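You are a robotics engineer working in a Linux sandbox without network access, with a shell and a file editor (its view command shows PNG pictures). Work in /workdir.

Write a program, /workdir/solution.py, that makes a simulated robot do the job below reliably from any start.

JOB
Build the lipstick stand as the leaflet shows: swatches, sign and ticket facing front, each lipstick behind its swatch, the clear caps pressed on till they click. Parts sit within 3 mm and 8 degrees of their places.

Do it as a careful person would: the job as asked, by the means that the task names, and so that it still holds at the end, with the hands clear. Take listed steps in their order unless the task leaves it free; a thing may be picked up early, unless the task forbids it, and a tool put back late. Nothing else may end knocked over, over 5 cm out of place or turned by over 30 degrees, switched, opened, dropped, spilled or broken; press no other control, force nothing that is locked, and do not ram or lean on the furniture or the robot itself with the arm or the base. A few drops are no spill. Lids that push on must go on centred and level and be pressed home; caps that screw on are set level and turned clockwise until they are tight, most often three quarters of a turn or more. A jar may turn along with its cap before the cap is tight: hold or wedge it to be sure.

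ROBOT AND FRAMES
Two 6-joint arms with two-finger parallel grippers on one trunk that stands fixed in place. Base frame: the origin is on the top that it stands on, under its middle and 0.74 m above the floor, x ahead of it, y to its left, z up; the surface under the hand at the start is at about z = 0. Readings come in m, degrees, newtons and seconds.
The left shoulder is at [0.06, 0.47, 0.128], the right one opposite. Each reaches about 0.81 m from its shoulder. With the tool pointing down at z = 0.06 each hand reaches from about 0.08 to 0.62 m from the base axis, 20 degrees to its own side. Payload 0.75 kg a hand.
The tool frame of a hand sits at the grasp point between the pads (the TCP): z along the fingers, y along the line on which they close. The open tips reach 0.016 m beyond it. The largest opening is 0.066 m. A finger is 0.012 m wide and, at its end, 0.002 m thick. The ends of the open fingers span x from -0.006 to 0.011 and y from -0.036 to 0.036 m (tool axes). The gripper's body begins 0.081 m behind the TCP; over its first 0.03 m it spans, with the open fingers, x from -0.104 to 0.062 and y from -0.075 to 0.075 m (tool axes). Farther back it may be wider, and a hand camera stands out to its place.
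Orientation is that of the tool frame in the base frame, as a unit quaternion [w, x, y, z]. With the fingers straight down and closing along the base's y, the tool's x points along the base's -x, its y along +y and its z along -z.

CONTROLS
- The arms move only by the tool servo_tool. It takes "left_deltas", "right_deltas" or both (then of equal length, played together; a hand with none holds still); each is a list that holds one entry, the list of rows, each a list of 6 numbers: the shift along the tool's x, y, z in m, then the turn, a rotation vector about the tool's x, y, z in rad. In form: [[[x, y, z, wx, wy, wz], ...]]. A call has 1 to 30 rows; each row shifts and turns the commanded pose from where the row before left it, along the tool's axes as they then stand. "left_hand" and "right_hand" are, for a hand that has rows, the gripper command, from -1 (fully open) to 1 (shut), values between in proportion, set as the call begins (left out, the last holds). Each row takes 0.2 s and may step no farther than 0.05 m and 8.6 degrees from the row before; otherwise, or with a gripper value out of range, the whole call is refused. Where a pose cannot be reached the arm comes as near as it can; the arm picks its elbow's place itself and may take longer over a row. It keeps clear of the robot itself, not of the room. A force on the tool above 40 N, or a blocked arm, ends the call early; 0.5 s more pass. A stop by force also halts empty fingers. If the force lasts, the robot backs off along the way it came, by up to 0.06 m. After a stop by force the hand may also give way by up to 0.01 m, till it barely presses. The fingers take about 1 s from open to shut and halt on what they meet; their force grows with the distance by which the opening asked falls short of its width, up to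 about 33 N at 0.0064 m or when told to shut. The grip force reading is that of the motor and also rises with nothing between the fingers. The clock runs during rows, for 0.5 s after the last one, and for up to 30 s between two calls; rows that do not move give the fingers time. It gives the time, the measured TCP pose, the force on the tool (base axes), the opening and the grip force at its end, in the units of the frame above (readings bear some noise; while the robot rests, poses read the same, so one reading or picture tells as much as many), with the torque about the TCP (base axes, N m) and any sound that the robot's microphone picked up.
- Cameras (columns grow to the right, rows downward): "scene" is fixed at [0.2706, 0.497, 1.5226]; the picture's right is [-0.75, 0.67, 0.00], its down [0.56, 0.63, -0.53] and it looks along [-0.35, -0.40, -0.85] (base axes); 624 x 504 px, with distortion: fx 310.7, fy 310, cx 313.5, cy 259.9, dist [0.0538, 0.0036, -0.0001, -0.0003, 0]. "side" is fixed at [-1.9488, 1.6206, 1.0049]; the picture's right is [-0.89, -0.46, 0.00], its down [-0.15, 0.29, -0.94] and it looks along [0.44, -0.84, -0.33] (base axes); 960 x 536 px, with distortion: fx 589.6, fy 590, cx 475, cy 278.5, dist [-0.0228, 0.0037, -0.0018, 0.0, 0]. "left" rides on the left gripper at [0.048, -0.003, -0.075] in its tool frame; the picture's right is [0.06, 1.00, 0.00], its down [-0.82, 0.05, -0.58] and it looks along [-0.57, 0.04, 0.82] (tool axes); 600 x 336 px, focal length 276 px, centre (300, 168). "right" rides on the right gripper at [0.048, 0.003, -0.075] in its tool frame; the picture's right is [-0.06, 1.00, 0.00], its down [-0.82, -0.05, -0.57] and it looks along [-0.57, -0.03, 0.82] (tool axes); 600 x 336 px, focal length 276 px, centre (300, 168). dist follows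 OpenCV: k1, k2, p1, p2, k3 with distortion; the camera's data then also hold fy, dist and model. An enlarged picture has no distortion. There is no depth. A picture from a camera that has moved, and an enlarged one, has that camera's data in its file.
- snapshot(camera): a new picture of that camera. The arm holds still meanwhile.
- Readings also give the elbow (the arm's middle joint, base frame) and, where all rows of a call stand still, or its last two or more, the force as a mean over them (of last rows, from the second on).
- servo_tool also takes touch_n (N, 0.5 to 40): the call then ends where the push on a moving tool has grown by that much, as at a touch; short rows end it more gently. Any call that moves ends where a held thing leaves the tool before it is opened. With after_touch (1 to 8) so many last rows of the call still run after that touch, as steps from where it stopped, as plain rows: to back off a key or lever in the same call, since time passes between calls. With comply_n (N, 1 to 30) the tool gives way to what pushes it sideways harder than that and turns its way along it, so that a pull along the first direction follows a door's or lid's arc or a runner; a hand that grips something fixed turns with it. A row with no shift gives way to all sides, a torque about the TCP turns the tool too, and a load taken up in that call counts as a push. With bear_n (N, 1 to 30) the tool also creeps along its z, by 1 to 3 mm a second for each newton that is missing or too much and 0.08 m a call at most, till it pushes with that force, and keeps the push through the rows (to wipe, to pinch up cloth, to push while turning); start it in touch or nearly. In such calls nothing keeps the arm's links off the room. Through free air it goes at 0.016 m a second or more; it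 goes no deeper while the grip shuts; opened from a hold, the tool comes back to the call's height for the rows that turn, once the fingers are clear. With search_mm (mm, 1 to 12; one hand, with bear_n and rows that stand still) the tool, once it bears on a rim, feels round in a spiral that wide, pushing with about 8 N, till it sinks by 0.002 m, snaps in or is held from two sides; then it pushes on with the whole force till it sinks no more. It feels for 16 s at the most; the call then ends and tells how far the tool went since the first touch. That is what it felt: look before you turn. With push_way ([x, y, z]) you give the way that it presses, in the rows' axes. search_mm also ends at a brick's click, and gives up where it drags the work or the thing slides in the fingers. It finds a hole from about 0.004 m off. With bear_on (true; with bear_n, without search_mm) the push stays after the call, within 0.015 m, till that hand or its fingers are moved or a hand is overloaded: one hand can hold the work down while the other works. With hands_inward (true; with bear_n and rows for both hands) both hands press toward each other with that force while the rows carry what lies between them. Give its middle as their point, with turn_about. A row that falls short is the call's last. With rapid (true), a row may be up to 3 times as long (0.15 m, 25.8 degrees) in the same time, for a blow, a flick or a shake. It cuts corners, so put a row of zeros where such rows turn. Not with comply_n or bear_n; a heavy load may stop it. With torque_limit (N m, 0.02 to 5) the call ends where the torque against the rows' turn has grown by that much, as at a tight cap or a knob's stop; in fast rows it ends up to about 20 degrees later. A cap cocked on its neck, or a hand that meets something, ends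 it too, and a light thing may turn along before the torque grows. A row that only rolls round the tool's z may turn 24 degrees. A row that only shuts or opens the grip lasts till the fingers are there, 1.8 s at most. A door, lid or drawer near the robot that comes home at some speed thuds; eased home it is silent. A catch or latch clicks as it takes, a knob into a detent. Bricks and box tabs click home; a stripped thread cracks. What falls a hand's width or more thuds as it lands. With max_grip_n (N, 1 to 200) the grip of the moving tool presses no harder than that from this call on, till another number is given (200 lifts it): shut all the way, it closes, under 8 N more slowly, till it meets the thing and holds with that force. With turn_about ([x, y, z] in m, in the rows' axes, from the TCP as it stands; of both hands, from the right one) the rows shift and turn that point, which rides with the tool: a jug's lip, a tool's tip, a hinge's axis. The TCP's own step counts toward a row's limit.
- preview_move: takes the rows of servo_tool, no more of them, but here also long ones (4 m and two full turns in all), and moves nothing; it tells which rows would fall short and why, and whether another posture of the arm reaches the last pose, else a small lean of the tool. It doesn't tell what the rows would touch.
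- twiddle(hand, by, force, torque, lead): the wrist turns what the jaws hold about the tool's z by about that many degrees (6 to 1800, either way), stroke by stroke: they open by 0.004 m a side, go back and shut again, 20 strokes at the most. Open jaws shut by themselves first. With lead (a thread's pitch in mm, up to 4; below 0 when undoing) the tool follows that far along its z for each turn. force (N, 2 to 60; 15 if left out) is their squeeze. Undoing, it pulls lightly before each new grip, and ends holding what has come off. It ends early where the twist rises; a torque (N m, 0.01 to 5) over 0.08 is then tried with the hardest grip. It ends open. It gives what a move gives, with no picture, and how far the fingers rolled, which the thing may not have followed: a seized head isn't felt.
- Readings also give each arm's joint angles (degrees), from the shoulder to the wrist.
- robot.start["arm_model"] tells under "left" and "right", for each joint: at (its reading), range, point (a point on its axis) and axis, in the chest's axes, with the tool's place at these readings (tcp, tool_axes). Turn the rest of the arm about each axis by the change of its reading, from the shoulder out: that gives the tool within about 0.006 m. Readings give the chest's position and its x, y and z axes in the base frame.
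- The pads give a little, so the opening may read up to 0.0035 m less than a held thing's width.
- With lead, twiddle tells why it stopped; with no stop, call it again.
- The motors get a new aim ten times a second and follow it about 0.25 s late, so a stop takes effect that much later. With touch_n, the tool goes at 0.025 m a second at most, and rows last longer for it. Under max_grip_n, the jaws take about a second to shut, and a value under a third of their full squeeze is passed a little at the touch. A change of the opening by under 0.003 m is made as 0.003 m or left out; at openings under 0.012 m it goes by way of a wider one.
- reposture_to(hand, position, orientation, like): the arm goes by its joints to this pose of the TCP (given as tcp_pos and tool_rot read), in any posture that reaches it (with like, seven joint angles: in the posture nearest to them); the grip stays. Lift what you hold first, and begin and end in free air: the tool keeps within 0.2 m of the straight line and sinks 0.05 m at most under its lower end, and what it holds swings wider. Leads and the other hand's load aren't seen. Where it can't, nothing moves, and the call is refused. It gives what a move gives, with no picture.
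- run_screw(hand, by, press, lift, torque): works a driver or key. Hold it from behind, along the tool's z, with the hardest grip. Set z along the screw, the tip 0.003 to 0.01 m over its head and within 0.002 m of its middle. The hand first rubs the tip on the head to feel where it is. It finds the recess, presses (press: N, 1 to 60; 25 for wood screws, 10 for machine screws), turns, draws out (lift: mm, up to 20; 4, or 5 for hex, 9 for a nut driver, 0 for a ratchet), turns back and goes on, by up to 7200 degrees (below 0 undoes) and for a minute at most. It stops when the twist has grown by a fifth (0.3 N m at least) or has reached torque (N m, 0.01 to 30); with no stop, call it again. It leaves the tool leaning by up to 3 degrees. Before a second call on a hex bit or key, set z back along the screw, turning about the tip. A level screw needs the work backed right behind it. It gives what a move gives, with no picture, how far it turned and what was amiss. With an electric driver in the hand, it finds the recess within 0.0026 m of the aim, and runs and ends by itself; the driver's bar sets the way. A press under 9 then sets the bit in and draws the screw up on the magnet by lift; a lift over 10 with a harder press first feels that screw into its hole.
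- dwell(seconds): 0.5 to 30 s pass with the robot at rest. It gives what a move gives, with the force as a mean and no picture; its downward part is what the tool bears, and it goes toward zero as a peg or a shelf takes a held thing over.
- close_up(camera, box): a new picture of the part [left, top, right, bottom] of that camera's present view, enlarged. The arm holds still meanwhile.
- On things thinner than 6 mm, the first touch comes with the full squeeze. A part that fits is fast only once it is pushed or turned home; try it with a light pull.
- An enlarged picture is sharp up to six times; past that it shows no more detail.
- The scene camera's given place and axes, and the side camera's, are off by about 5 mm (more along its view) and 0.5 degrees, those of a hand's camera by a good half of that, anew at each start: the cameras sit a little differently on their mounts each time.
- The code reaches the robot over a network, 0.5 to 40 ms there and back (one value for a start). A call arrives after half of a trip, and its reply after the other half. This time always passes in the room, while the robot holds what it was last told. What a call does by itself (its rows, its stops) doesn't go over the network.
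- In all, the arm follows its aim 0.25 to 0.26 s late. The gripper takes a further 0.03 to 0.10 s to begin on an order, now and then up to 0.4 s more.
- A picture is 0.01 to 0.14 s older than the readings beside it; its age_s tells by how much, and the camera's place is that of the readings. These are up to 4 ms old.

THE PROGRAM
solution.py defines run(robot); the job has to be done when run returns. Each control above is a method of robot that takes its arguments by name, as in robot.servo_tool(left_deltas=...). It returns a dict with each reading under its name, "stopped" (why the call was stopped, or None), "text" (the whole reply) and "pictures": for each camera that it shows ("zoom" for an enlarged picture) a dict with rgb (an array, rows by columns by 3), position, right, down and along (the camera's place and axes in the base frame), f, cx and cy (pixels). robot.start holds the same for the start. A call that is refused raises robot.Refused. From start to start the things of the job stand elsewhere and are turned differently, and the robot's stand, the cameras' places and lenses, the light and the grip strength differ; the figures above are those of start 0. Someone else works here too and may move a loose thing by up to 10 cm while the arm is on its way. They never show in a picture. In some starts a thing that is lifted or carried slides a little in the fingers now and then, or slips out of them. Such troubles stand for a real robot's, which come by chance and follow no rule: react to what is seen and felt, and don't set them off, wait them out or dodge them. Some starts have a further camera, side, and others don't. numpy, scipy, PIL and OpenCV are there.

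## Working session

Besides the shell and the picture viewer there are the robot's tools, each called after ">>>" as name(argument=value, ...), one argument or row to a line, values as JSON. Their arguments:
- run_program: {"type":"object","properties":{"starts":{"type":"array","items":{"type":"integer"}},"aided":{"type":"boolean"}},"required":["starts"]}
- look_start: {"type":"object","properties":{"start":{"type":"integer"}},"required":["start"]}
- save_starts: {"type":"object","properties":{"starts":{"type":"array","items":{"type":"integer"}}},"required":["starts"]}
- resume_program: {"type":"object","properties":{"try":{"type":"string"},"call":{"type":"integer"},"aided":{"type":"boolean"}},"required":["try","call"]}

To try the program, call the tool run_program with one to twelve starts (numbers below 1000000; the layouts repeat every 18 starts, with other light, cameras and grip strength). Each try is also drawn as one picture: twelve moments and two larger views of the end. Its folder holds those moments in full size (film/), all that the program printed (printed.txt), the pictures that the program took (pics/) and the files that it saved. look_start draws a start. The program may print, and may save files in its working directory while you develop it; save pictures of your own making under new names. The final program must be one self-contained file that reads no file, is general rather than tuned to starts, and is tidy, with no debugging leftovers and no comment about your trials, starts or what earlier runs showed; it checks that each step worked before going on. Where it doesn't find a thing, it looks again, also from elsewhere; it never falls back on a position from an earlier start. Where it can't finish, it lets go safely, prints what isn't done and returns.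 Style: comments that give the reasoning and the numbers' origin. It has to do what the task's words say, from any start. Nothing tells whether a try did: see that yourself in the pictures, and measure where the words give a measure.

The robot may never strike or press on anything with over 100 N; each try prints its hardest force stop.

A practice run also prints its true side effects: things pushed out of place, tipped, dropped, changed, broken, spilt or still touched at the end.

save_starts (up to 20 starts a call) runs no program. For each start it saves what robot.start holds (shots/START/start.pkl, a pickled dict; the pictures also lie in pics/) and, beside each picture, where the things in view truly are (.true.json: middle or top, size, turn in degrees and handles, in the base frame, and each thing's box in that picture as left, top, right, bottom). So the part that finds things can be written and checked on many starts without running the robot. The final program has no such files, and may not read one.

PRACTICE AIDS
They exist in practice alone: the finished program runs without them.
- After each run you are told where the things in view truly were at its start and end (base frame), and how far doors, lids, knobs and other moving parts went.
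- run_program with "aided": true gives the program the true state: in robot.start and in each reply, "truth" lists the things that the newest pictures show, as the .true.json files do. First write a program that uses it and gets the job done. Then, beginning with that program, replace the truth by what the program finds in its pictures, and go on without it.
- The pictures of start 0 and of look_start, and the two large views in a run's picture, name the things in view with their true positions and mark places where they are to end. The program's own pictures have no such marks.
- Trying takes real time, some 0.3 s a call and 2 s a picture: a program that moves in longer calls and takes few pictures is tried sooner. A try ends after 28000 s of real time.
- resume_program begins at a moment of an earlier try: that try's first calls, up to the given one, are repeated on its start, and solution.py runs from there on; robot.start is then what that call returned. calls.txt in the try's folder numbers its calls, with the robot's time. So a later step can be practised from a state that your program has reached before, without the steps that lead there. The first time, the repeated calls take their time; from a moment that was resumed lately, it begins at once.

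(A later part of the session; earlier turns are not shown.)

```bash
cd /workdir && cat src/e_cell.py && cat x5.py && cat build.py
```

```text
# ----------------------------------------------------------------------------------------------
# The work cell: both arms, the parts and what stands around them
# ----------------------------------------------------------------------------------------------
def fixtures():
    """What never moves, roomily: the walls ahead and to the right, the shop's things to the left of
    the work, the mast that leans back between the arms, and their feet."""
    foot = Shape().cylinder(108, 0, 25).cylinder(75, 0, 190)
    return [(None, Shape().box((690, 900), (-900, 900), (0, 900)), pose()),
            (None, Shape().box((-900, 900), (-900, -575), (0, 900)), pose()),
            (None, Shape().box((170, 700), (440, 900), (0, 70)).box((440, 700), (460, 900), (0, 280)), pose()),
            (None, Shape().cylinder(62, 0, 125), pose()),
            (None, Shape().cylinder(40, 0, 700), pose((0, 0, 0.08), turn(1, -12))),
            *((None, foot, pose((*SHOULDER[hand][:2, 3], 0))) for hand in HANDS)]


GUARD = Shape().cylinder(119, 0, 100).cylinder(95, 0, 195)  # about how far the robot keeps a hand off a foot
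LEAFLET = Shape().box((0, 60), (-480, 50), (0, 335))  # from its foot up; it leans back by over 30 degrees
UNEXPLORED = Shape().box((0, 600), (-560, 440), (0, 150))  # the racked panels stand 128 high
# How a part may have moved unseen: a scale for the move, a swing in the fingers (degrees), a handicap.
GUESSES = [(0, 0, 0), (1, 0, 0.07), (3, 0, 0.14), *((3, swing, 0.25) for swing in (25, -25, 50, -50, 75, -75))]


class Cell:
    def __init__(self, robot):
        self.robot, self.rng = robot, np.random.default_rng(0)
        self.reply = {key: value for key, value in robot.start.items() if key != "pictures"}
        self.filter, self.parts, self.fixtures = Filter(), [], fixtures()
        self.leaflet_foot, self.rack, self.clicks = 0.44, None, 0
        self.arms = [Arm(self, hand) for hand in HANDS]

    def call(self, control, **arguments):
        reply = getattr(self.robot, control)(**arguments)
        self.clicks += bool(re.search("heard:.*(snap|click)", reply["text"]))
        if "left_tcp_pos" in reply:
            self.reply = {key: value for key, value in reply.items() if key != "pictures"}
            for arm in self.arms:
                arm.note(tool_reading(reply, arm.hand))
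                arm.width = reply[arm.hand + "_width"]
        return reply

    def part_solids(self):
        return [(part, part.shape, part.pose()) for part in self.parts]

    def leaflet(self, foot):
        return None, LEAFLET, pose((foot, 0, 0), turn(1, 30))

    def solids(self, *without):
        """All that an arm has to keep off, but for what those owners have."""
        solids = self.fixtures + [self.leaflet(self.leaflet_foot), (None, self.rack or UNEXPLORED, pose())]
        solids += [(GUARD, GUARD, pose((*SHOULDER[hand][:2, 3], 0))) for hand in HANDS]
        solids += self.part_solids() + [s for arm in self.arms if arm not in without for s in arm.solids()]
        return [s for s in solids if s[0] not in without]

    def picture(self, arm, points=None, wander=0.0):
        """A picture of that hand's camera. Given points, it is enlarged to them, but only so far
        that what may lie off by the wander stays within the reach of an EdgeFit."""
        wide, box = Picture(arm.lens, arm), None
        if points is not None:
            pixels = np.clip(wide.project(points), 0, wide.size)
            blur = wide.f * wander / norm(points - wide.pose()[:3, 3], axis=1).min()
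            share = max(((np.ptp(pixels, axis=0) + 16 + 6 * blur) / wide.size).max(), blur / 14, 1 / 4)
            if share < 0.85:
                half = share * wide.size / 2
                middle = np.clip((pixels.min(0) + pixels.max(0)) / 2, half, wide.size - half)
                box = np.rint(np.r_[middle - half, middle + half]).astype(int).tolist()
        reply = self.call("close_up", camera=arm.hand, box=box) if box else self.call("snapshot", camera=arm.hand)
        data = reply["pictures"]["zoom" if box else arm.hand]
        arm.note(camera_reading(data) @ inv(arm.mount))
        return Picture(data, arm, arm.other.solids())

    def fit(self, picture, frame, least=0.5):
        fit = EdgeFit(picture, frame, self.part_solids())
        fit.passed = fit.run(least)
        if frame is picture.tool:
            picture.mask_fingers()
        return fit

    def track(self, picture, part, guesses=GUESSES):
        """Fits a part that has most likely stayed, but may have moved. A wider guess has to fit
        better by its handicap, and by more where little is seen, since a few edges fit anywhere."""
        before, best = self.filter.save(), None
        for scale, swing, handicap in guesses:
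            if best:
                handicap *= np.sqrt(max(1, 100 / (best[1].weight + 1)))
                if best[0] > 0.97 - handicap or not best[1].seen or swing and part.parent not in self.arms:
                    break
            self.filter.restore(before)
            if swing:
                pivot = pose(PINCH, turn(1, swing)) @ pose(-PINCH)
                part.local = pivot @ part.local
            self.unsettle(part, scale)
            fit = self.fit(picture, part, min(0.5 + handicap, 0.85))
            if not best or fit.passed and fit.support - handicap > best[0]:
                best = (fit.passed * (fit.support - handicap), fit, self.filter.save())
        _, fit, after = best
        self.filter.restore(after if fit.passed else before)
        part.missed = not fit.passed if fit.weight > 20 or fit.passed else part.missed
        return fit

    def examine(self, arm, parts, points):
        """Fits those parts, in that order, to one picture of the points; returns those that were made
        out. The dark plinth shows few edges; it hasn't moved if what stands on it hasn't."""
        wander = max(doubt(self.filter.between(part, arm.camera), points) for part in parts)
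        picture = self.picture(arm, points, wander + MM)
        riders = [part for part in self.parts if part.parent is parts[0] and part not in parts]
        made_out = set()
        if sum(fit.weight for fit in (self.fit(picture, part, 0.8) for part in riders) if fit.passed) > 40:
            self.track(picture, parts[0], GUESSES[:1])
            made_out, parts = {parts[0]}, parts[1:]
        return made_out | {part for part in parts if self.track(picture, part).passed}

    def unsettle(self, part, scale):
        """Allows for an unseen move: about the fingertips that hold a part, over the table, or both
        in its seat and along with the plinth."""
        if part.parent in self.arms:
            part.loosen(scale * spread((2, 0.5, 2), (1, 4, 1.5)), part.parent.pose() @ pose(PINCH))
        elif part.parent is None:
            part.loosen(scale * spread((2, 2, 0), (0, 0, 1.5)), pose(part.pose()[:3, 3]))
        else:
            part.loosen(scale * spread(0.7, 1.2))
            self.unsettle(part.parent, scale / 3)

    def promise(self, arm, Q, part, focus):
        """The information on a part's pose that each posture's picture of the focus would give."""
        cameras, wide = arm.pose(Q) @ arm.camera.local, Picture(arm.lens, arm)
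        M, edges, eyes = part.pose(), part.shape.edges[::2], cameras[:, None, :3, 3]
        points, facing, crease = part.shape.seen_from(place(inv(M), eyes), edges)
        points, centre = place(M, points), focus.mean(0)
        seen = facing & wide.shows(wide.project(points, cameras))
        seen &= norm(points - centre, axis=-1) < norm(focus - centre, axis=1).max() + 15 * MM
        seen &= in_sight(eyes, points, edges, part, self.part_solids() + arm.other.solids())
        across = unit(np.cross(points - eyes, edges[:, TANGENT] @ M[:3, :3].T))
        J = np.concatenate([across, np.cross(points, across)], -1)
        numbers = edges[:, NUMBER].astype(int)
        error = (0.15 * MM + 0.3 * norm(points - eyes, axis=-1) / (2 * wide.f)) * np.where(crease, 4, 1)
        return np.einsum("nk,nki,nkj->nij", seen / error ** 2 / (np.bincount(numbers)[numbers] + 2), J, J)

    def best_views(self, arm, part, against, points, focus, tried):
        """The postures whose pictures would tell more of how a part's points stand against another
        frame, the best first. Directions that were tried count less, as their errors would only recur."""
        centre = focus.mean(0)
        extent = norm(focus - centre, axis=1).max()
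        Q = arm.viewpoints(centre, (0.11 + 0.6 * extent, 0.24 + 1.2 * extent), (12, 70))
        Q = np.vstack([Q[:150], arm.q])
        A = twists(pose(centre))
        loose, arm_alone = (inv(A * spread(*s) ** 2 @ A.T) for s in ((20, 10), (0.7, 0.25)))
        host = self.promise(arm, Q, against, focus) if isinstance(against, Part) else 0
        view = inv(self.promise(arm, Q, part, focus) + loose) + inv(host + arm_alone)
        known = self.filter.between(part, against) + A * spread(0.3, 0.2) ** 2 @ A.T
        left = doubt(inv(inv(known) + inv(view)), points) / doubt(known, points)
        cost = np.log(left) + 0.2 * norm((Q - arm.q) * LEVER, axis=1)
        sights = unit((arm.pose(Q) @ arm.camera.local)[:, :3, 3] - centre)
        for eye in tried:
            cost += 0.5 * np.exp(-(norm(sights - unit(eye - centre), axis=1) / 0.5) ** 2)
        return Q[left < 0.9][np.argsort(cost[left < 0.9])]
import resource
def run(robot):
    D.robot=robot; summary=[]
    try:
        if RESUME: c,_,D.n=load(RESUME)
        else:
            c=Builder(robot); c.persist(c.survey); say('SURVEYED missing',[p.name for p in c.missing])
            if c.missing: print('missing',[p.name for p in c.missing])
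        for k,seat in enumerate(c.seats()):
            if k<len(c.done): continue
            if k>LAST: break
            save_state(c,k); say('STEP',k,seat.name); D.pecks=''
            try: c.persist(c.fill,seat); c.done.append(seat)
            finally: summary.append(f'{k}{D.pecks}')
            say('DONE',k,D.pecks)
        save_state(c,99); c.withdraw()
    except Exception: say(traceback.format_exc()); print(traceback.format_exc()[-400:])
    print(' '.join(summary),f'{resource.getrusage(0).ru_maxrss>>10}MB cpu {time.process_time():.0f}')
    finish()
"""build.py final | build.py X.py [VAR=value ...]  -> solution.py"""
import sys,glob
src='\n'.join(open(f).read().rstrip('\n')+'\n\n' for f in sorted(glob.glob('/workdir/src/*.py'))).rstrip('\n')+'\n'
if sys.argv[1]!='final':
    src+='\n'+open('/workdir/devwrap.py').read()+'\n'+open(sys.argv[1]).read()+'\n'+'\n'.join(sys.argv[2:])+'\n'
compile(src,'solution.py','exec')
open('/workdir/solution.py','w').write(src)
```

```bash
cd /workdir && cat src/f_find.py
```

```text
# ----------------------------------------------------------------------------------------------
# Finding the parts
# ----------------------------------------------------------------------------------------------
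WORK_AREA = np.array([(0.0, -0.54), (0.50, 0.38)])  # the table within reach of the hands
MIDDLE = np.array([(0.17, -0.14), (0.41, 0.14)])  # where both hands reach, and so where the plinth has to be


def spots(area, pitch):
    """A grid of points on the table."""
    return np.stack(np.meshgrid(*(np.arange(*ends, pitch) for ends in area.T), 0), -1).reshape(-1, 3)


def lying(shape):
    """A round part on its side, with its middle over the origin."""
    radius, _, height = shape.bounds[1]
    return pose(radius * UP, turn(0, 90)) @ pose(-height / 2 * UP)


def flat_patch(xs, y, zs):
    """Points on a face that looks to the front, and their normals."""
    points = MM * np.array([(x, y, z) for x in np.linspace(*xs, 15) for z in np.linspace(*zs, 3)])
    return points, np.tile([0.0, -1, 0], (len(points), 1))


def round_patch(radius, zs):
    normals = np.tile(turn(2, np.arange(0, 360, 20))[:, :, 0], (3, 1))
    return MM * (radius * normals + np.outer(np.repeat(np.linspace(*zs, 3), 18), UP)), normals


class Stock:
    """A kind of part as it comes: how many, how it may rest (a pose and a range of headings for
    each way), the patches that tell its colours, the range of their tint (how far their log colour
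    is from the table's), and the face that is printed on one side only."""

    def __init__(self, name, shape, count, rests, patches=(), tint=None, face=None, racked=False):
        self.name, self.shape, self.count, self.rests = name, shape, count, rests
        self.patches, self.tint, self.face, self.racked = patches, tint, face, racked


HALF_TURN, FULL_TURN, ROUND = (-180, 0), (-180, 180), (0, 1)
# Large parts come first: they are the surest, and each one found corrects the arms' errors further.
STOCK = [Stock("plinth", PLINTH, 1, [(pose(), HALF_TURN)]),
         Stock("bar", BAR, 2, [(pose(), HALF_TURN)], face=flat_patch((-70, 70), -19, (6, 10)),
               patches=[flat_patch((x - 11, x + 11), -19, (6, 10)) for x in (-HOLE_PITCH, 0, HOLE_PITCH)]),
         Stock("sign", SIGN, 1, [(pose(4 * MM * UP), HALF_TURN)], face=flat_patch((-60, 60), -1.5, (45, 65)),
               racked=True),
         Stock("panel", PANEL, 2, [(pose(RACK_TOP * MM * UP), FULL_TURN)], racked=True),
         Stock("ticket", TICKET, 1, [(pose(8 * MM * UP), HALF_TURN)], face=flat_patch((-26, 26), -1.5, (22, 28)),
               racked=True),
         Stock("cup", CUP, 2, [(pose(), ROUND), (lying(CUP), FULL_TURN)], [round_patch(17.8, (12, 32))]),
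         # These two have much the same outline, but the palest lipstick's tint is 1.2 and a cap's 0.4.
         Stock("lipstick", LIPSTICK, 6, [(pose(), ROUND), (lying(LIPSTICK), FULL_TURN)],
               [round_patch(10, (10, 22))], tint=(0.8, 9)),
         Stock("cap", CAP, 6, [(pose(), ROUND), (lying(CAP), FULL_TURN)], [round_patch(10, (10, 30))], tint=(0, 0.8))]


def votes(picture, shape, edges, poses, blur):
    """For each of many poses: how much of those edges runs with the picture's grain, and how much
    of them is in view. Poses farther off than 0.55 m show too small to count."""
    seen_as = (inv(picture.pose()) @ poses).astype(np.float32)
    middles = seen_as[:, :3, :3] @ np.mean(shape.bounds, 0) + seen_as[:, :3, 3]
    pixels = picture.project(middles, np.eye(4))
    near = np.flatnonzero((np.abs(pixels - picture.size / 2) < picture.size / 2 + 10).all(1)
                          & (dot(middles, middles) < 0.55 ** 2))
    result, edges = np.zeros((2, len(poses))), edges.astype(np.float32)
    for start in range(0, len(near), 2000):
        chunk = near[start:start + 2000]
        M = seen_as[chunk]
        eyes = -M[:, None, :3, 3] @ M[:, :3, :3]
        points, facing, crease = shape.seen_from(eyes, edges)
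        Y, T = place(M, points), edges[:, TANGENT] @ np.swapaxes(M[:, :3, :3], 1, 2)
        slopes = Y[..., :2] / np.maximum(Y[..., 2:], 0.01)
        x, y = np.moveaxis(T[..., :2] - slopes * T[..., 2:], -1, 0)
        cos, sin, free = np.moveaxis(picture.lookup(picture.grain(blur), picture.f * slopes + picture.centre), -1, 0)
        weight = free * facing * np.where(crease, 0.3, 1) * shape.breadth(eyes)
        agreement = (cos * (y * y - x * x) - 2 * sin * x * y) / (x * x + y * y + 1e-9)
        result[:, chunk] = (weight * agreement).mean(1), weight.mean(1)
    return result


class Finder(Cell):
    def __init__(self, robot):
        super().__init__(robot)
        self.kit = [Part(self.filter, stock) for stock in STOCK for _ in range(stock.count)]
        self.plinth = self.kit[0]

    @property
    def missing(self):
        return [part for part in self.kit if part not in self.parts]

    def loose(self, shape=None):
        """The parts that are known to wait on the table or in the rack."""
        return [part for part in self.parts if part.parent is None and shape in (None, part.shape)]

    def free_arms(self, point):
        return sorted((arm for arm in self.arms if not arm.held), key=lambda arm: norm(arm.stand.local[:3, 3] - point))

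    # -- looking round -------------------------------------------------------------------------
    def in_view(self, arm, Q, points, part=None):
        """Which points each posture's picture would show, and the way from each to the camera."""
        cameras, wide = arm.pose(Q) @ arm.camera.local, Picture(arm.lens, arm)
        eyes = cameras[:, None, :3, 3]
        seen = wide.shows(wide.project(points, cameras))
        for owner, shape, M in self.part_solids() + self.fixtures:
            if owner is not (part or self):
                seen &= ~shape.hides(place(inv(M), eyes), place(inv(M), points), 0)
        return seen, eyes - points

    def coverage(self, arm, Q, points):
        """How well each posture's picture would show what stands on each point: fully up to 0.35 m away."""
        (foot, sights), (top, _) = (self.in_view(arm, Q, points + height * MM * UP) for height in (24, 50))
        return (foot & top) * np.clip((0.52 - norm(sights, axis=-1)) / 0.17, 0, 1)

    def sweep(self, arm, area, times, before=(), most=6):
        """Takes pictures, each from another side, till what the arm can see of an area has mostly
        been seen that many times."""
        points = spots(area, 0.03)
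        points = points[(norm(points - arm.stand.local[:3, 3], axis=1) < 0.68) & (self.room(points) > 0)]
        taken = list(before)
        arm.clear_view()
        for _ in range(most * (len(points) > 0)):
            seen = sum((self.coverage(picture.tool, picture.q[None], points)[0] for picture in taken), 0 * points[:, 0])
            need = np.maximum(times - seen, 0)
            Q = arm.viewpoints(points, (0.24, 0.34), (40, 80))
            if not len(Q) or need.mean() < 0.12 * times:
                return
            gain = self.coverage(arm, Q, points) @ need ** 1.5
            eyes = (arm.pose(Q) @ arm.camera.local)[:, :3, 3]
            for picture in taken:
                gain *= 1 - 0.7 * np.exp(-(norm(eyes - picture.pose()[:3, 3], axis=1) / 0.12) ** 2)
            if not arm.travel_to_any(Q[np.argsort(-gain / (1 + 0.4 * norm((Q - arm.q) * LEVER, axis=1)))]):
                return
            taken.append(self.picture(arm))
            yield taken[-1]

    def floor(self, points):
        """The height at which a part would come to lie over points of the table. At first all stand on that."""
        heights = np.zeros(len(points))
        if self.rack and self.plinth in self.parts:
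            for shape, M in ((self.rack, pose()), (PLINTH, self.plinth.pose())):
                heights[shape.distance(place(inv(M), points + 10 * MM * UP)) < 0] = shape.bounds[1][2]
        return heights

    def room(self, points):
        """How far a part over points of the table would be from all that is known to stand there."""
        solids = [solid for solid in self.part_solids() if solid[0].parent in (None, *self.parts)]
        solids += self.fixtures + [self.leaflet(0.48)]
        points = points + np.outer(self.floor(points) + 10 * MM, UP)
        return np.min([shape.distance(place(inv(M), points)) for _, shape, M in solids], 0)

    # -- recognising ---------------------------------------------------------------------------
    def candidates(self, stock, rest, headings, pictures, area):
        """The likeliest poses of a part in an area, with their scores. All places and headings are
        tried with a few edge samples against blurred pictures, and the best ever more closely."""
        shape, size = stock.shape, np.ptp(stock.shape.bounds, axis=0).max()
        edges = self.rng.permutation(shape.edges[place(rest, shape.edges[:, POINT])[:, 2] > stock.racked * 0.0185 - MM])
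        pitch = 4 * MM + size / 40
        swing = np.degrees(2.2 * pitch / size) if headings != ROUND else 1

        def poses(trials):
            points = trials * [1, 1, 0]
            return raised(pose(points, turn(2, trials[:, 2])) @ rest, self.floor(points) * (not stock.racked))

        def scores(trials, blur, samples):
            M = poses(trials)
            agreement, shown = sum(votes(picture, shape, edges[:samples], M, blur) for picture in pictures)
            return agreement / (shown + 0.5)  # which favours what several pictures show

        grid = spots(area, pitch)
        grid = grid[self.room(grid) > 5 * MM]
        if not len(grid):
            return []
        trials = np.array([grid + angle * UP for angle in np.arange(*headings, swing)])
        rough = np.ravel([scores(layer, 600 * pitch, 16) for layer in trials])
        trials = trials.reshape(-1, 3)[np.argsort(-rough)[:len(rough) // 30 + 50]]
        trials, peaks = trials[np.argsort(-scores(trials, 600 * pitch, 60))], []
        while len(trials) and len(peaks) < 12 + 2 * stock.count:
            peaks.append(trials[0])
            trials = trials[(np.abs(trials - trials[0]) > 2.5 * np.array([pitch, pitch, swing])).any(1)]
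        for share in (0.6, 0.35, 0.2):
            trials = np.array(peaks)[:, None] + self.rng.standard_normal((40, 3)) * share * [pitch, pitch, swing]
            fine = scores(trials.reshape(-1, 3), 2.5, 120).reshape(len(peaks), -1)
            peaks = trials[np.arange(len(peaks)), fine.argmax(1)]
        return sorted(zip(fine.max(1), poses(peaks)), key=lambda found: -found[0])

    def showing(self, part, pictures):
        """The pictures that show a part, those with most of its outline first."""
        amounts = [EdgeFit(picture, part, self.part_solids()).weight / norm((picture.pose() - part.pose())[:3, 3])
                   for picture in pictures]
        return [pictures[k] for k in np.argsort(amounts)[::-1][:8] if amounts[k] > 40]

    def verify(self, part, pictures):
        """Fits a part to the pictures in turn; the share of its outline in view that lies on edges."""
        fits = [self.fit(picture, part) for picture in pictures]
        return np.average([fit.support for fit in fits], weights=[fit.weight + 1 for fit in fits])

    def find(self, stock, pictures, area):
        """Looks in the pictures for the missing parts of a kind."""
        for rest, headings in stock.rests:
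            wanted = [part for part in self.missing if part.stock is stock]
            for score, M in self.candidates(stock, rest, headings, pictures, area) if wanted else ():
                middle = place(M, np.mean(stock.shape.bounds, 0)[None]) * [1, 1, 0]
                if wanted and score > 0.15 and self.room(middle) > 5 * MM and self.try_at(wanted[0], M, pictures):
                    wanted.pop(0)

    def suppose(self, part, M):
        """Starts a part's estimate at a pose. Only what is racked, or lies, may be aslant."""
        part.put(M, spread(1, 1.5) * (part.stock.racked or lean(M) > 45))
        part.loosen(spread((3, 3, 0.05), (0.02, 0.02, 1.5)) * (4 if part is self.plinth else 1), pose(M[:3, 3]))
        part.sunk = RACK_TOP * MM if part.stock.racked else -1.0

    def trial(self, part, pictures):
        """Verifies a part, if two or more pictures show it in its tint. The first fit may lock on to
        the wrong one of two like edges, so a middling result is tried in other orders."""
        part.pictures = pictures = self.showing(part, pictures)
        start, results, tint = self.filter.save(), [], part.stock.tint
        if len(pictures) < 2 or tint and not tint[0] < norm(self.colour(part, 0)) < tint[1]:
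            return 0
        for first in range(min(len(pictures), 3)):
            self.filter.restore(start)
            results.append((self.verify(part, pictures[first:] + pictures[:first]), self.filter.save()))
            if not 0.4 < results[-1][0] < 0.85:
                break
        support, after = max(results, key=lambda result: result[0])
        self.filter.restore(after)
        return support

    def look_closer(self, part, pictures):
        """An enlarged picture of a part from a side that those pictures lack, if a hand gets there."""
        corners, tried = place(part.pose(), part.shape.corners), [picture.pose()[:3, 3] for picture in pictures]
        for arm in self.free_arms(corners[0]):
            if arm.travel_to_any(self.best_views(arm, part, arm.stand, corners, corners, tried)):
                return self.picture(arm, corners, 3 * MM)
        return None

    def try_at(self, part, M, pictures):
        """Takes a part as found at a pose if the pictures bear that out. Chance can match up to 0.85
        of an outline in them, so short of that it also has to hold in a new picture."""
        before = self.filter.save()
        self.parts.append(part)
        self.suppose(part, M)
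        support = self.trial(part, pictures)
        if 0.55 < support < 0.87 and part is not self.plinth:
            M, pictures = part.pose(), part.pictures
            self.filter.restore(before)
            self.suppose(part, M)
            closer, before = self.look_closer(part, pictures), self.filter.save()
            self.verify(part, pictures)
            self.unsettle(part, 0.5)
            part.pictures = pictures + [closer] * bool(closer)
            support *= not closer or self.fit(closer, part, 0.6).passed
        if support <= 0.55:
            self.filter.restore(before)
            self.parts.remove(part)
        return support > 0.55

    def take_stock(self, area, pictures=(), rounds=3):
        """Looks over an area, strikes off the parts that aren't where they were and seeks all that
        are missing. While some still are, it looks again from other sides, then everywhere."""
        pictures = list(pictures)
        for k in range(rounds):
            fresh = []
            for arm in self.free_arms(np.r_[area.mean(0), 0]):
                for picture in self.sweep(arm, area, 3 + 1.5 * k, pictures + fresh):
                    fresh.append(picture)
                    self.fit(picture, self.plinth)
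                arm.park()
            for part in self.loose():
                views = self.showing(part, fresh)
                if len(views) > 1 and self.verify(part, views) < 0.4:
                    self.strike_off(part)
            pictures += fresh
            for stock in STOCK:
                self.find(stock, pictures, area)
            if not self.missing:
                return
            area = WORK_AREA if k else np.clip(area + [[-0.1], [0.1]], *WORK_AREA)

    def strike_off(self, part):
        self.parts.remove(part)
        part.colours = None

    def seek(self, part):
        """Looks for a part round its last place; somebody may have moved it by 0.1 m, or it fell."""
        reach = 0.11 + np.ptp(part.shape.bounds, axis=0).max() / 3
        around = part.pose()[:2, 3] + np.array([[-reach], [reach]])
        if part in self.parts:
            self.strike_off(part)
        self.take_stock(np.clip(around, *WORK_AREA))

    def survey(self):
        """Learns the arms' errors from their own fingers and from the plinth, then finds the rest."""
        for arm in self.arms:
            arm.bend_elbow()
            arm.regain_track()
        for arm in self.arms:
            arm.park()
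            for width in (24 * MM, FULLY_OPEN):
                arm.grip(width)
                self.fit(self.picture(arm), arm, 0.4)
        pictures = []
        for arm in self.arms + self.arms:
            if self.plinth in self.missing or all(picture.tool is not arm for picture in pictures):
                fresh = list(self.sweep(arm, MIDDLE, 3, most=3))
                arm.park()
                if self.plinth in self.missing:
                    self.find(STOCK[0], fresh, MIDDLE)
                else:
                    self.verify(self.plinth, fresh)
                pictures += fresh * (self.plinth in self.parts)
        if self.plinth in self.missing:
            raise Stuck("the plinth is nowhere to be seen")
        self.take_stock(WORK_AREA, pictures)
        # The leaflet stands behind the bars, which are 38 mm wide.
        self.leaflet_foot = max([self.leaflet_foot] + [bar.pose()[0, 3] + 35 * MM for bar in self.loose(BAR)])
        racked = [place(part.pose(), part.shape.corners)[:, :2] / MM for part in self.parts if part.stock.racked]
        if not racked:
            raise Stuck("the rack is nowhere to be seen")
        self.rack = Shape().box(*np.c_[np.vstack(racked).min(0) - 25, np.vstack(racked).max(0) + 25], (0, RACK_TOP))

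    # -- colours -------------------------------------------------------------------------------
    def clarity(self, arm, Q, part, patch):
        """How well each posture's picture would show each point of a patch: 1 is head on from 0.3 m."""
        M = part.pose()
        seen, sights = self.in_view(arm, Q, place(M, patch[0]), part)
        return seen * np.maximum(dot(unit(sights), patch[1] @ M[:3, :3].T), 0) ** 2 * 0.09 / dot(sights, sights)

    def shades(self, part, patch):
        """A patch's log colours in the part's pictures, against the table's; their weights; and how
        much the pictures show of it, in the units of clarity."""
        points, pictures = place(part.pose(), patch[0]), part.pictures
        colours = [(p.lookup(p.rgb, p.project(points)[None])[0] + 8) / (p.white + 8) for p in pictures]
        weights = np.vstack([self.clarity(p.tool, p.q[None], part, patch) for p in pictures]) + 1e-9
        return np.log(np.vstack(colours)), weights.ravel(), weights.max(1).sum()

    def colour(self, part, number):
        colours, weights, _ = self.shades(part, part.stock.patches[number])
        return np.quantile(colours, 0.5, axis=0, weights=weights, method="inverted_cdf")

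    def tell_ends(self, cap):
        """Only a bevel and a thin floor mark the top of a lying cap; it takes close looks from above."""
        corners, pictures = place(cap.pose(), CAP.corners), []
        for arm in self.free_arms(corners[0]) * 4:
            if len(pictures) < 4 and arm.travel_to_any(arm.viewpoints(corners.mean(0), (0.13, 0.17), (65, 90))):
                pictures.append(self.picture(arm, corners, 3 * MM))
        before, results = self.filter.save(), []
        for relabel in (pose(), pose(CAP.bounds[1] * UP, turn(0, 180))) if pictures else ():
            self.filter.restore(before)
            cap.hand_to(None, relabel)
            self.unsettle(cap, 1)
            results.append((self.verify(cap, pictures), self.filter.save()))
        self.filter.restore(max(results, key=lambda result: result[0], default=(0, before))[1])

    def read(self, part):
        """Settles which side of a part is its front, and reads its colours. Where the pictures so
        far show too little of a patch, a hand goes to look at it."""
        if part.stock.face is not None:
            back = pose(R=turn(2, 180))
            sides = [self.shades(part, [place(M, values) for values in part.stock.face]) for M in (pose(), back)]
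            near, far = (np.cov(colours.T, aweights=weights).trace() for colours, weights, _ in sides)
            if min(shown for _, _, shown in sides) > 0.2 and far > 4 * near:  # print varies; a blank face doesn't
                part.hand_to(None, back)
        for patch, arm in itertools.product(part.stock.patches, self.free_arms(part.pose()[:3, 3])):
            if self.shades(part, patch)[2] < 0.5:
                Q = arm.viewpoints(place(part.pose(), patch[0]).mean(0), (0.17, 0.28), (25, 55))
                if len(Q) and arm.travel_to_any(Q[np.argsort(-self.clarity(arm, Q, part, patch).sum(1))]):
                    picture = self.picture(arm)
                    if self.track(picture, part).passed:
                        part.pictures = [*part.pictures, picture]
        if part.shape is CAP and lean(part.pose()) > 45:
            self.tell_ends(part)
        part.colours = np.array([self.colour(part, k) for k in range(len(part.stock.patches))])
```

```bash
cd /workdir && cat src/c_filter.py
```

```text
# ----------------------------------------------------------------------------------------------
# The filter: what is known of the arms' errors and the parts' poses
# ----------------------------------------------------------------------------------------------
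def spread(shift_mm, turn_degrees):
    """Standard deviations of a pose, as six numbers."""
    return np.r_[np.ones(3) * shift_mm * MM, np.radians(np.ones(3) * turn_degrees)]


class Filter:
    """One covariance over blocks of unknowns; each block keeps its own estimate and takes steps."""

    def __init__(self):
        self.P = np.zeros((0, 0))
        self.blocks = []

    def add(self, block, sigma):
        n, k = len(self.P), len(sigma)
        block.index = slice(n, n + k)
        self.P = np.pad(self.P, (0, k))
        self.blocks.append(block)
        self.forget(block.index, sigma)

    def forget(self, index, sigma):
        self.P[index, :] = self.P[:, index] = 0
        self.P[index, index] = np.diag(np.square(sigma))

    def columns(self, index, values):
        W = np.zeros((6, len(self.P)))
        W[:, index] = values
        return W

    def step(self, dx):
        for block in self.blocks:
            block.step(dx[block.index])

    def whiten(self, W):
        """For a motion W dx: L and K with motion = L z and dx = K z, z being standard normal."""
        values, vectors = np.linalg.eigh(W @ self.P @ W.T)
        root = np.sqrt(np.maximum(values, 1e-14))
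        return vectors * root, self.P @ W.T @ vectors / root

    def narrow(self, K, information):
        self.P -= K @ (np.eye(6) - inv(np.eye(6) + information)) @ K.T
        self.P = (self.P + self.P.T) / 2

    def observe(self, H, miss, sigma):
        """Takes in that H dx equals the miss, to within those standard deviations."""
        gain = self.P @ H.T @ inv(H @ self.P @ H.T + np.diag(np.square(sigma)))
        self.step(gain @ miss)
        self.P -= gain @ H @ self.P

    def between(self, a, b):
        """The covariance of one frame's pose against another's, as a twist."""
        W = a.motion() - b.motion()
        return W @ self.P @ W.T

    def save(self):
        return self.P.copy(), [(block, dict(vars(block))) for block in self.blocks]

    def restore(self, saved):
        self.P, self.blocks = saved[0].copy(), [block for block, _ in saved[1]]
        for block, state in saved[1]:
            vars(block).update(state)


def doubt(covariance, points):
    """The largest level standard deviation among points, for a twist's covariance or a stack of them."""
    J = point_motion(np.eye(6), points)[:, :2]
    return np.sqrt(np.einsum("pai,...ij,paj->...p", J, covariance, J).max(-1))


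class Frame:
    """A pose that rides on a parent: a part on the table, on the stand or in a hand, or a camera."""

    def __init__(self, filter_, local, sigma, parent=None):
        self.filter, self.local, self.parent = filter_, local, parent
        filter_.add(self, sigma)

    def step(self, dx):
        if dx.any():
            self.local = self.local @ nudge(dx)

    def pose(self):
        return self.local if self.parent is None else self.parent.pose() @ self.local

    def motion(self):
        """How the frame moves with each unknown of the filter."""
        W = self.filter.columns(self.index, twists(self.pose()))
        return W if self.parent is None else W + self.parent.motion()

    def put(self, local, sigma, parent=None):
        """Starts the estimate afresh."""
        self.local, self.parent = local, parent
        self.filter.forget(self.index, sigma)

    def loosen(self, sigma, about=None):
        """Allows for a small unseen move, along the frame's own axes or those of another pose."""
        A = np.diag(sigma) if about is None else np.linalg.solve(twists(self.pose()), twists(about)) * sigma
        self.filter.P[self.index, self.index] += A @ A.T

    def hand_to(self, parent, relabel=np.eye(4)):
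        """Lets the frame ride on another parent, keeping what is known of its place. A part that
        looks alike when turned may have its axes relabelled by such a turn."""
        world, W = self.pose() @ relabel, self.motion()
        if parent is not None:
            W = W - parent.motion()
        F = np.eye(len(self.filter.P))
        F[self.index] = np.linalg.solve(twists(world), W)
        self.filter.P = F @ self.filter.P @ F.T
        self.local, self.parent = (world if parent is None else inv(parent.pose()) @ world), parent


class Part(Frame):
    """A part of the stand. Below the height sunk it is hidden in the rack that it comes in."""

    def __init__(self, filter_, stock):
        super().__init__(filter_, pose(), np.zeros(6))
        self.stock, self.name, self.shape = stock, stock.name, stock.shape
        self.sunk, self.pictures, self.colours, self.taken_from = -1.0, [], None, None
        self.missed = False  # whether the last picture that should have shown it didn't


def tool_reading(reply, hand):
    return pose(reply[hand + "_tcp_pos"], Rotation.from_quat(np.roll(reply[hand + "_tool_rot"], -1)).as_matrix())


def camera_reading(data):
    return rigid(data["position"], [data["right"], data["down"], data["along"]])


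class Tool:
    """The true pose of a hand. It differs from the reading as if each joint's zero were off by
    degrees and the shoulder by millimetres; what is left, the slop, changes as the joints turn."""
    ZERO, SLOP = np.array([1.5, 1.5, 1.5, 3.0, 2.0, 5.0]), np.full(6, 0.06)

    def __init__(self, filter_, hand, start):
        self.filter, self.hand, self.errors = filter_, hand, np.zeros(12)
        self.q, self.width = inverse(SHOULDER[hand], tool_reading(start, hand)), start[hand + "_width"]
        filter_.add(self, np.r_[self.ZERO, self.SLOP])
        self.stand = Frame(filter_, SHOULDER[hand], spread(5, 0.5))
        self.lens = start["pictures"][hand]
        self.mount = inv(tool_reading(start, hand)) @ camera_reading(start["pictures"][hand])
        self.camera = Frame(filter_, self.mount, spread((2.5, 2.5, 4.5), 0.4), self)

    def step(self, dx):
        self.errors = self.errors + dx

    def true_joints(self, q=None):
        return (self.q if q is None else q) + self.errors[:6] + self.errors[6:]

    def pose(self, q=None):
        return forward(self.stand.local, self.true_joints(q))

    def motion(self, q=None):
        J = joint_twists(self.stand.local, self.true_joints(q))
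        return self.filter.columns(self.index, np.hstack([J, J])) + self.stand.motion()

    def joints_for(self, M):
        """What the motors read when the tool truly has that pose."""
        return inverse(self.stand.local, M) - self.true_joints(0)

    def note(self, reading):
        q = inverse(SHOULDER[self.hand], reading)
        keep = np.exp(-np.abs(q - self.q) / 10)
        P, slop = self.filter.P, slice(self.index.stop - 6, self.index.stop)
        P[slop] *= keep[:, None]
        P[:, slop] *= keep
        P[slop, slop] += np.diag(self.SLOP ** 2 * (1 - keep ** 2))
        self.q, self.errors = q, self.errors * np.r_[np.ones(6), keep]


# ----------------------------------------------------------------------------------------------
# Fitting edges to a picture
# ----------------------------------------------------------------------------------------------
def in_sight(eyes, points, edges, part, solids):
    """Which edge samples of a part no solid hides. Solids are triples of owner, shape and pose."""
    free = points[..., 2] > part.sunk
    for owner, shape, M in solids:
        if not shape.clear:
            back = inv(M)
            hidden = shape.hides(place(back, eyes), place(back, points), -0.3 * MM if owner is part else MM)
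            free &= ~hidden | ((edges[:, KIND] == HOLE) & (owner is part))
    return free


FAINT = 0.02  # the change of log brightness per pixel at a clear cap's outline


class Picture:
    """A picture of a hand camera. Its pose follows what the filter learns later about the arm."""

    def __init__(self, data, tool, fixed_solids=()):
        self.rgb = data["rgb"].astype(np.float32)
        self.f, self.centre = data["f"], np.array([data["cx"], data["cy"]])
        self.size = np.array(self.rgb.shape[1::-1])
        self.tool, self.q, self.width, self.fixed_solids = tool, tool.q, tool.width, list(fixed_solids)
        self.mask_fingers()

    def mask_fingers(self):
        self.fingers = np.zeros(self.rgb.shape[:2], np.uint8)
        for piece in finger_pieces(self.width):
            hull = cv2.convexHull(self.project(piece, self.tool.camera.local).astype(np.int32))
            cv2.fillConvexPoly(self.fingers, hull, 1)
        self.fingers = cv2.dilate(self.fingers, np.ones((2 * int(self.f / 110) + 3,) * 2, np.uint8))

    def white(self):
        """The colour of the pale table, which fills most of a picture."""
        room = self.rgb[::4, ::4][self.fingers[::4, ::4] == 0]
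        return np.median(room[room.sum(1) >= np.median(room.sum(1))], 0)

    def pose(self):
        return self.tool.pose(self.q) @ self.tool.camera.local

    def motion(self):
        return self.tool.motion(self.q) + self.tool.filter.columns(self.tool.camera.index, twists(self.pose()))

    def project(self, points, camera=None):
        Y = place(inv(self.pose() if camera is None else camera), points)
        return self.f * Y[..., :2] / np.maximum(Y[..., 2:], 0.01) + self.centre

    def lookup(self, image, pixels, outside=0):
        """The image's values at a table of pixel places."""
        p = np.clip(pixels - 0.5, -9, 9999).astype(np.float32)
        return cv2.remap(image, p[..., 0], p[..., 1], cv2.INTER_LINEAR, borderValue=(outside,) * 3)

    def shows(self, pixels):
        """Which of a table of pixel places are inside the picture and clear of the fingers."""
        return self.lookup(self.fingers, pixels, 1) == 0

    def grain(self, blur):
        """How the edges within about that many pixels run, as the cosine and sine of twice their
        angle, so that edges of all ways cancel; and, as a third layer, where the room is in view."""
        smooth = cv2.GaussianBlur(np.log(self.rgb + 40), (0, 0), 0.8)
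        smooth = 2 * smooth - smooth.mean(-1, keepdims=True)  # a change of hue counts twice
        dx, dy = (cv2.Sobel(smooth, -1, *way, scale=1 / 8) for way in ((1, 0), (0, 1)))
        power = (dx * dx + dy * dy).mean(-1, keepdims=True)
        ridge = (power / cv2.dilate(power + 1e-9, np.ones((3, 3)))[..., None]) ** 2
        ways = np.dstack([(dx * dx - dy * dy).mean(-1), (2 * dx * dy).mean(-1)]) * ridge / (power + FAINT ** 2)
        free = (self.fingers == 0)[..., None]
        ways = cv2.GaussianBlur(ways * free, (0, 0), blur) * 2 * blur
        return np.dstack([ways / np.sqrt(1 + (ways ** 2).sum(-1, keepdims=True)), free])

    def edge_strength(self, pixels, normals, kinds, reach):
        """Across each edge sample: offsets, the contrast there, and how much it counts as that edge."""
        offsets = np.arange(-reach - 1, reach + 1.1, 0.5)
        line = pixels[:, None] + offsets[:, None] * normals[:, None]
        along = (normals[:, ::-1] * [1, -1])[:, None]
        colour = np.mean([self.lookup(self.rgb, line + k * along) for k in (-2, -1, 0, 1, 2)], 0)
        change = colour[:, 4:] - colour[:, :-4]
        grey = change.mean(-1)
        contrast = np.sqrt(grey ** 2 + 2 * ((change - grey[..., None]) ** 2).mean(-1))
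        contrast = np.where((kinds == DARK)[:, None], grey, np.where((kinds == HOLE)[:, None], -grey, contrast))
        # Noise and shading grow with the brightness, so contrast counts relative to it.
        relative = np.maximum(contrast, 0) / (0.05 * np.minimum(colour[:, 4:], colour[:, :-4]).mean(-1) + 2)
        peak = np.zeros_like(contrast, bool)
        peak[:, 1:-1] = (contrast[:, 1:-1] >= contrast[:, :-2]) & (contrast[:, 1:-1] > contrast[:, 2:])
        inside = ((line > 3) & (line < self.size - 3)).all(-1)[:, 2:-2]
        return offsets[2:-2], contrast, peak * inside * relative ** 2 / (relative ** 2 + 2), line[:, 2:-2]


class EdgeFit:
    """Fits the edges of a part, or of the camera's own fingers, to one picture, within what the
    filter holds possible."""

    def __init__(self, picture, frame, solids=()):
        self.picture, self.frame, self.filter = picture, frame, frame.filter
        self.own_fingers = frame is picture.tool
        M, eye = frame.pose(), picture.pose()[:3, 3]
        if self.own_fingers:
            self.samples = finger_shape(picture.width).edges
        else:
            edges = frame.shape.edges.copy()
            edges[:, POINT], facing, crease = frame.shape.seen_from(place(inv(M), eye), edges)
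            edges[crease, KIND] = CREASE
            points = place(M, edges[:, POINT])
            facing &= picture.shows(picture.project(points)[None])[0]
            if facing.any():
                facing &= in_sight(eye, points, edges, frame, [*solids, *picture.fixed_solids])
            self.samples = edges[facing]
        self.outline = self.samples[:, KIND] != CREASE
        self.weight = 0 if self.own_fingers else self.outline.sum() * frame.shape.breadth(place(inv(M), eye))
        self.seen, self.support, self.z = self.outline.sum() >= 12, 0.0, np.zeros(6)

    def linearise(self):
        """Pixels and outward normals of the samples, and their shift in pixels per unit of z."""
        picture, s, M = self.picture, self.samples, self.frame.pose()
        C = picture.pose()
        X = place(M, s[:, POINT])
        pixels = picture.project(X, C)
        tangent = unit(picture.project(X + 1e-4 * s[:, TANGENT] @ M[:3, :3].T, C) - pixels)
        normals = tangent[:, ::-1] * [1, -1]
        Y = place(inv(C), X)
        self.scale = picture.f / Y[:, 2]
        grad = (self.scale[:, None] * np.c_[normals, -(normals * Y[:, :2]).sum(1) / Y[:, 2]]) @ C[:3, :3].T
        out = (s[:, FACE2] + s[:, FACE1] * (s[:, KIND, None] != HOLE)) @ M[:3, :3].T
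        sign = np.where((grad * out).sum(1) < 0, -1.0, 1.0)[:, None]
        return pixels, normals * sign, np.hstack([grad, np.cross(X, grad)]) * sign @ self.L

    def profiles(self, reach):
        pixels, normals, J = self.linearise()
        offsets, contrast, merit, line = self.picture.edge_strength(pixels, normals, self.samples[:, KIND], reach)
        if not self.own_fingers:
            merit = merit * self.picture.shows(line)
        return J, offsets, contrast, merit.astype(np.float32)

    def move_to(self, z):
        self.filter.step(self.K @ (z - self.z))
        self.z = z

    def search(self):
        """Finds the pose at which most outline samples meet an edge, by ever closer random draws."""
        wander = norm(self.linearise()[2], axis=1).max()
        reach = int(np.clip(3.5 * wander, 3, 80))
        J, offsets, _, merit = self.profiles(reach)
        keep = np.flatnonzero(self.outline)
        keep = keep[::len(keep) // 150 + 1]
        J, merit, rng = J[keep], merit[keep], np.random.default_rng(0)
        draws = self.z + rng.standard_normal((1500, 6)) * np.linspace(0, 1, 1500)[:, None] ** 0.5 * 1.6
        blur = max(0.45 * min(wander, 20), 0.7)
        while True:
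            bell = np.exp(-0.5 * (np.arange(-int(6 * blur), int(6 * blur) + 1) / (2 * blur)) ** 2)
            padded = np.pad(merit, ((0, 0), (len(bell) // 2,) * 2))
            near = functools.reduce(np.maximum, (b * padded[:, k:k + len(offsets)] for k, b in enumerate(bell)))
            near[:, [0, -1]] = 0
            at = np.clip(np.rint(2 * ((draws - self.z) @ J.T + reach)).astype(int), 0, len(offsets) - 1)
            score = near[np.arange(len(J)), at].mean(1) - 0.002 * (draws ** 2).sum(1)
            best = draws[np.argsort(-score)[:40]]
            if blur <= 0.7:
                return self.move_to(best[0])
            blur = max(0.75 * blur, 0.7)
            jitter = np.linalg.cholesky(inv(2 * np.eye(6) + J.T @ J / len(J) / blur ** 2 * 3))
            draws = np.vstack([best, np.repeat(best, 25, 0) + rng.standard_normal((1000, 6)) @ jitter.T])

    def refine(self, reach):
        """Least squares on the nearest edges; returns the information that they give on z."""
        J, offsets, contrast, merit = self.profiles(reach + 1)
        k = np.clip((merit * np.exp(-0.5 * (offsets / reach * 1.5) ** 2)).argmax(1), 1, len(offsets) - 2)
        i = np.arange(len(k))
        a, b, c = contrast[i, k - 1], contrast[i, k], contrast[i, k + 1]
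        found = offsets[k] + 0.25 * np.clip((a - c) / np.minimum(a - 2 * b + c, -1e-6), -2, 2)
        merit, numbers = merit[i, k], self.samples[:, NUMBER].astype(int)
        # The samples of one edge share an error (bevels, blur) of about 0.15 mm and 0.2 px.
        shared = (0.2 + 0.15 * MM * self.scale) * np.where(self.outline, 1, 2)
        variance = 0.3 ** 2 + np.bincount(numbers)[numbers] * shared ** 2
        width, z = shared + 0.15 * reach, self.z
        for _ in range(8):
            miss = found - J @ (z - self.z)
            weight = merit * (merit > 0.15) / variance / (1 + (miss / (1.5 * width)) ** 2) ** 2
            information = J.T @ (J * weight[:, None])
            z = z + np.linalg.solve(information + np.eye(6), J.T @ (weight * miss) - z)
        self.move_to(z)
        self.agrees = (np.abs(miss) < 2 * width) & (merit > 0.2)
        self.support = self.agrees[self.outline].mean()
        return information

    def run(self, least=0.5):
        """True, with the filter updated, if that share of the outline lies on edges."""
        if not self.seen:
            return False
        saved = self.filter.save()
        self.L, self.K = self.filter.whiten(self.frame.motion() - self.picture.motion())
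        self.search()
        for reach in (4, 2, 2):
            information = self.refine(int(reach * max(1, self.scale.mean() * 0.3 * MM)))
        if self.support < least or norm(self.z) > 6:
            self.filter.restore(saved)
            return False
        self.filter.narrow(self.K, information)
        return True
```

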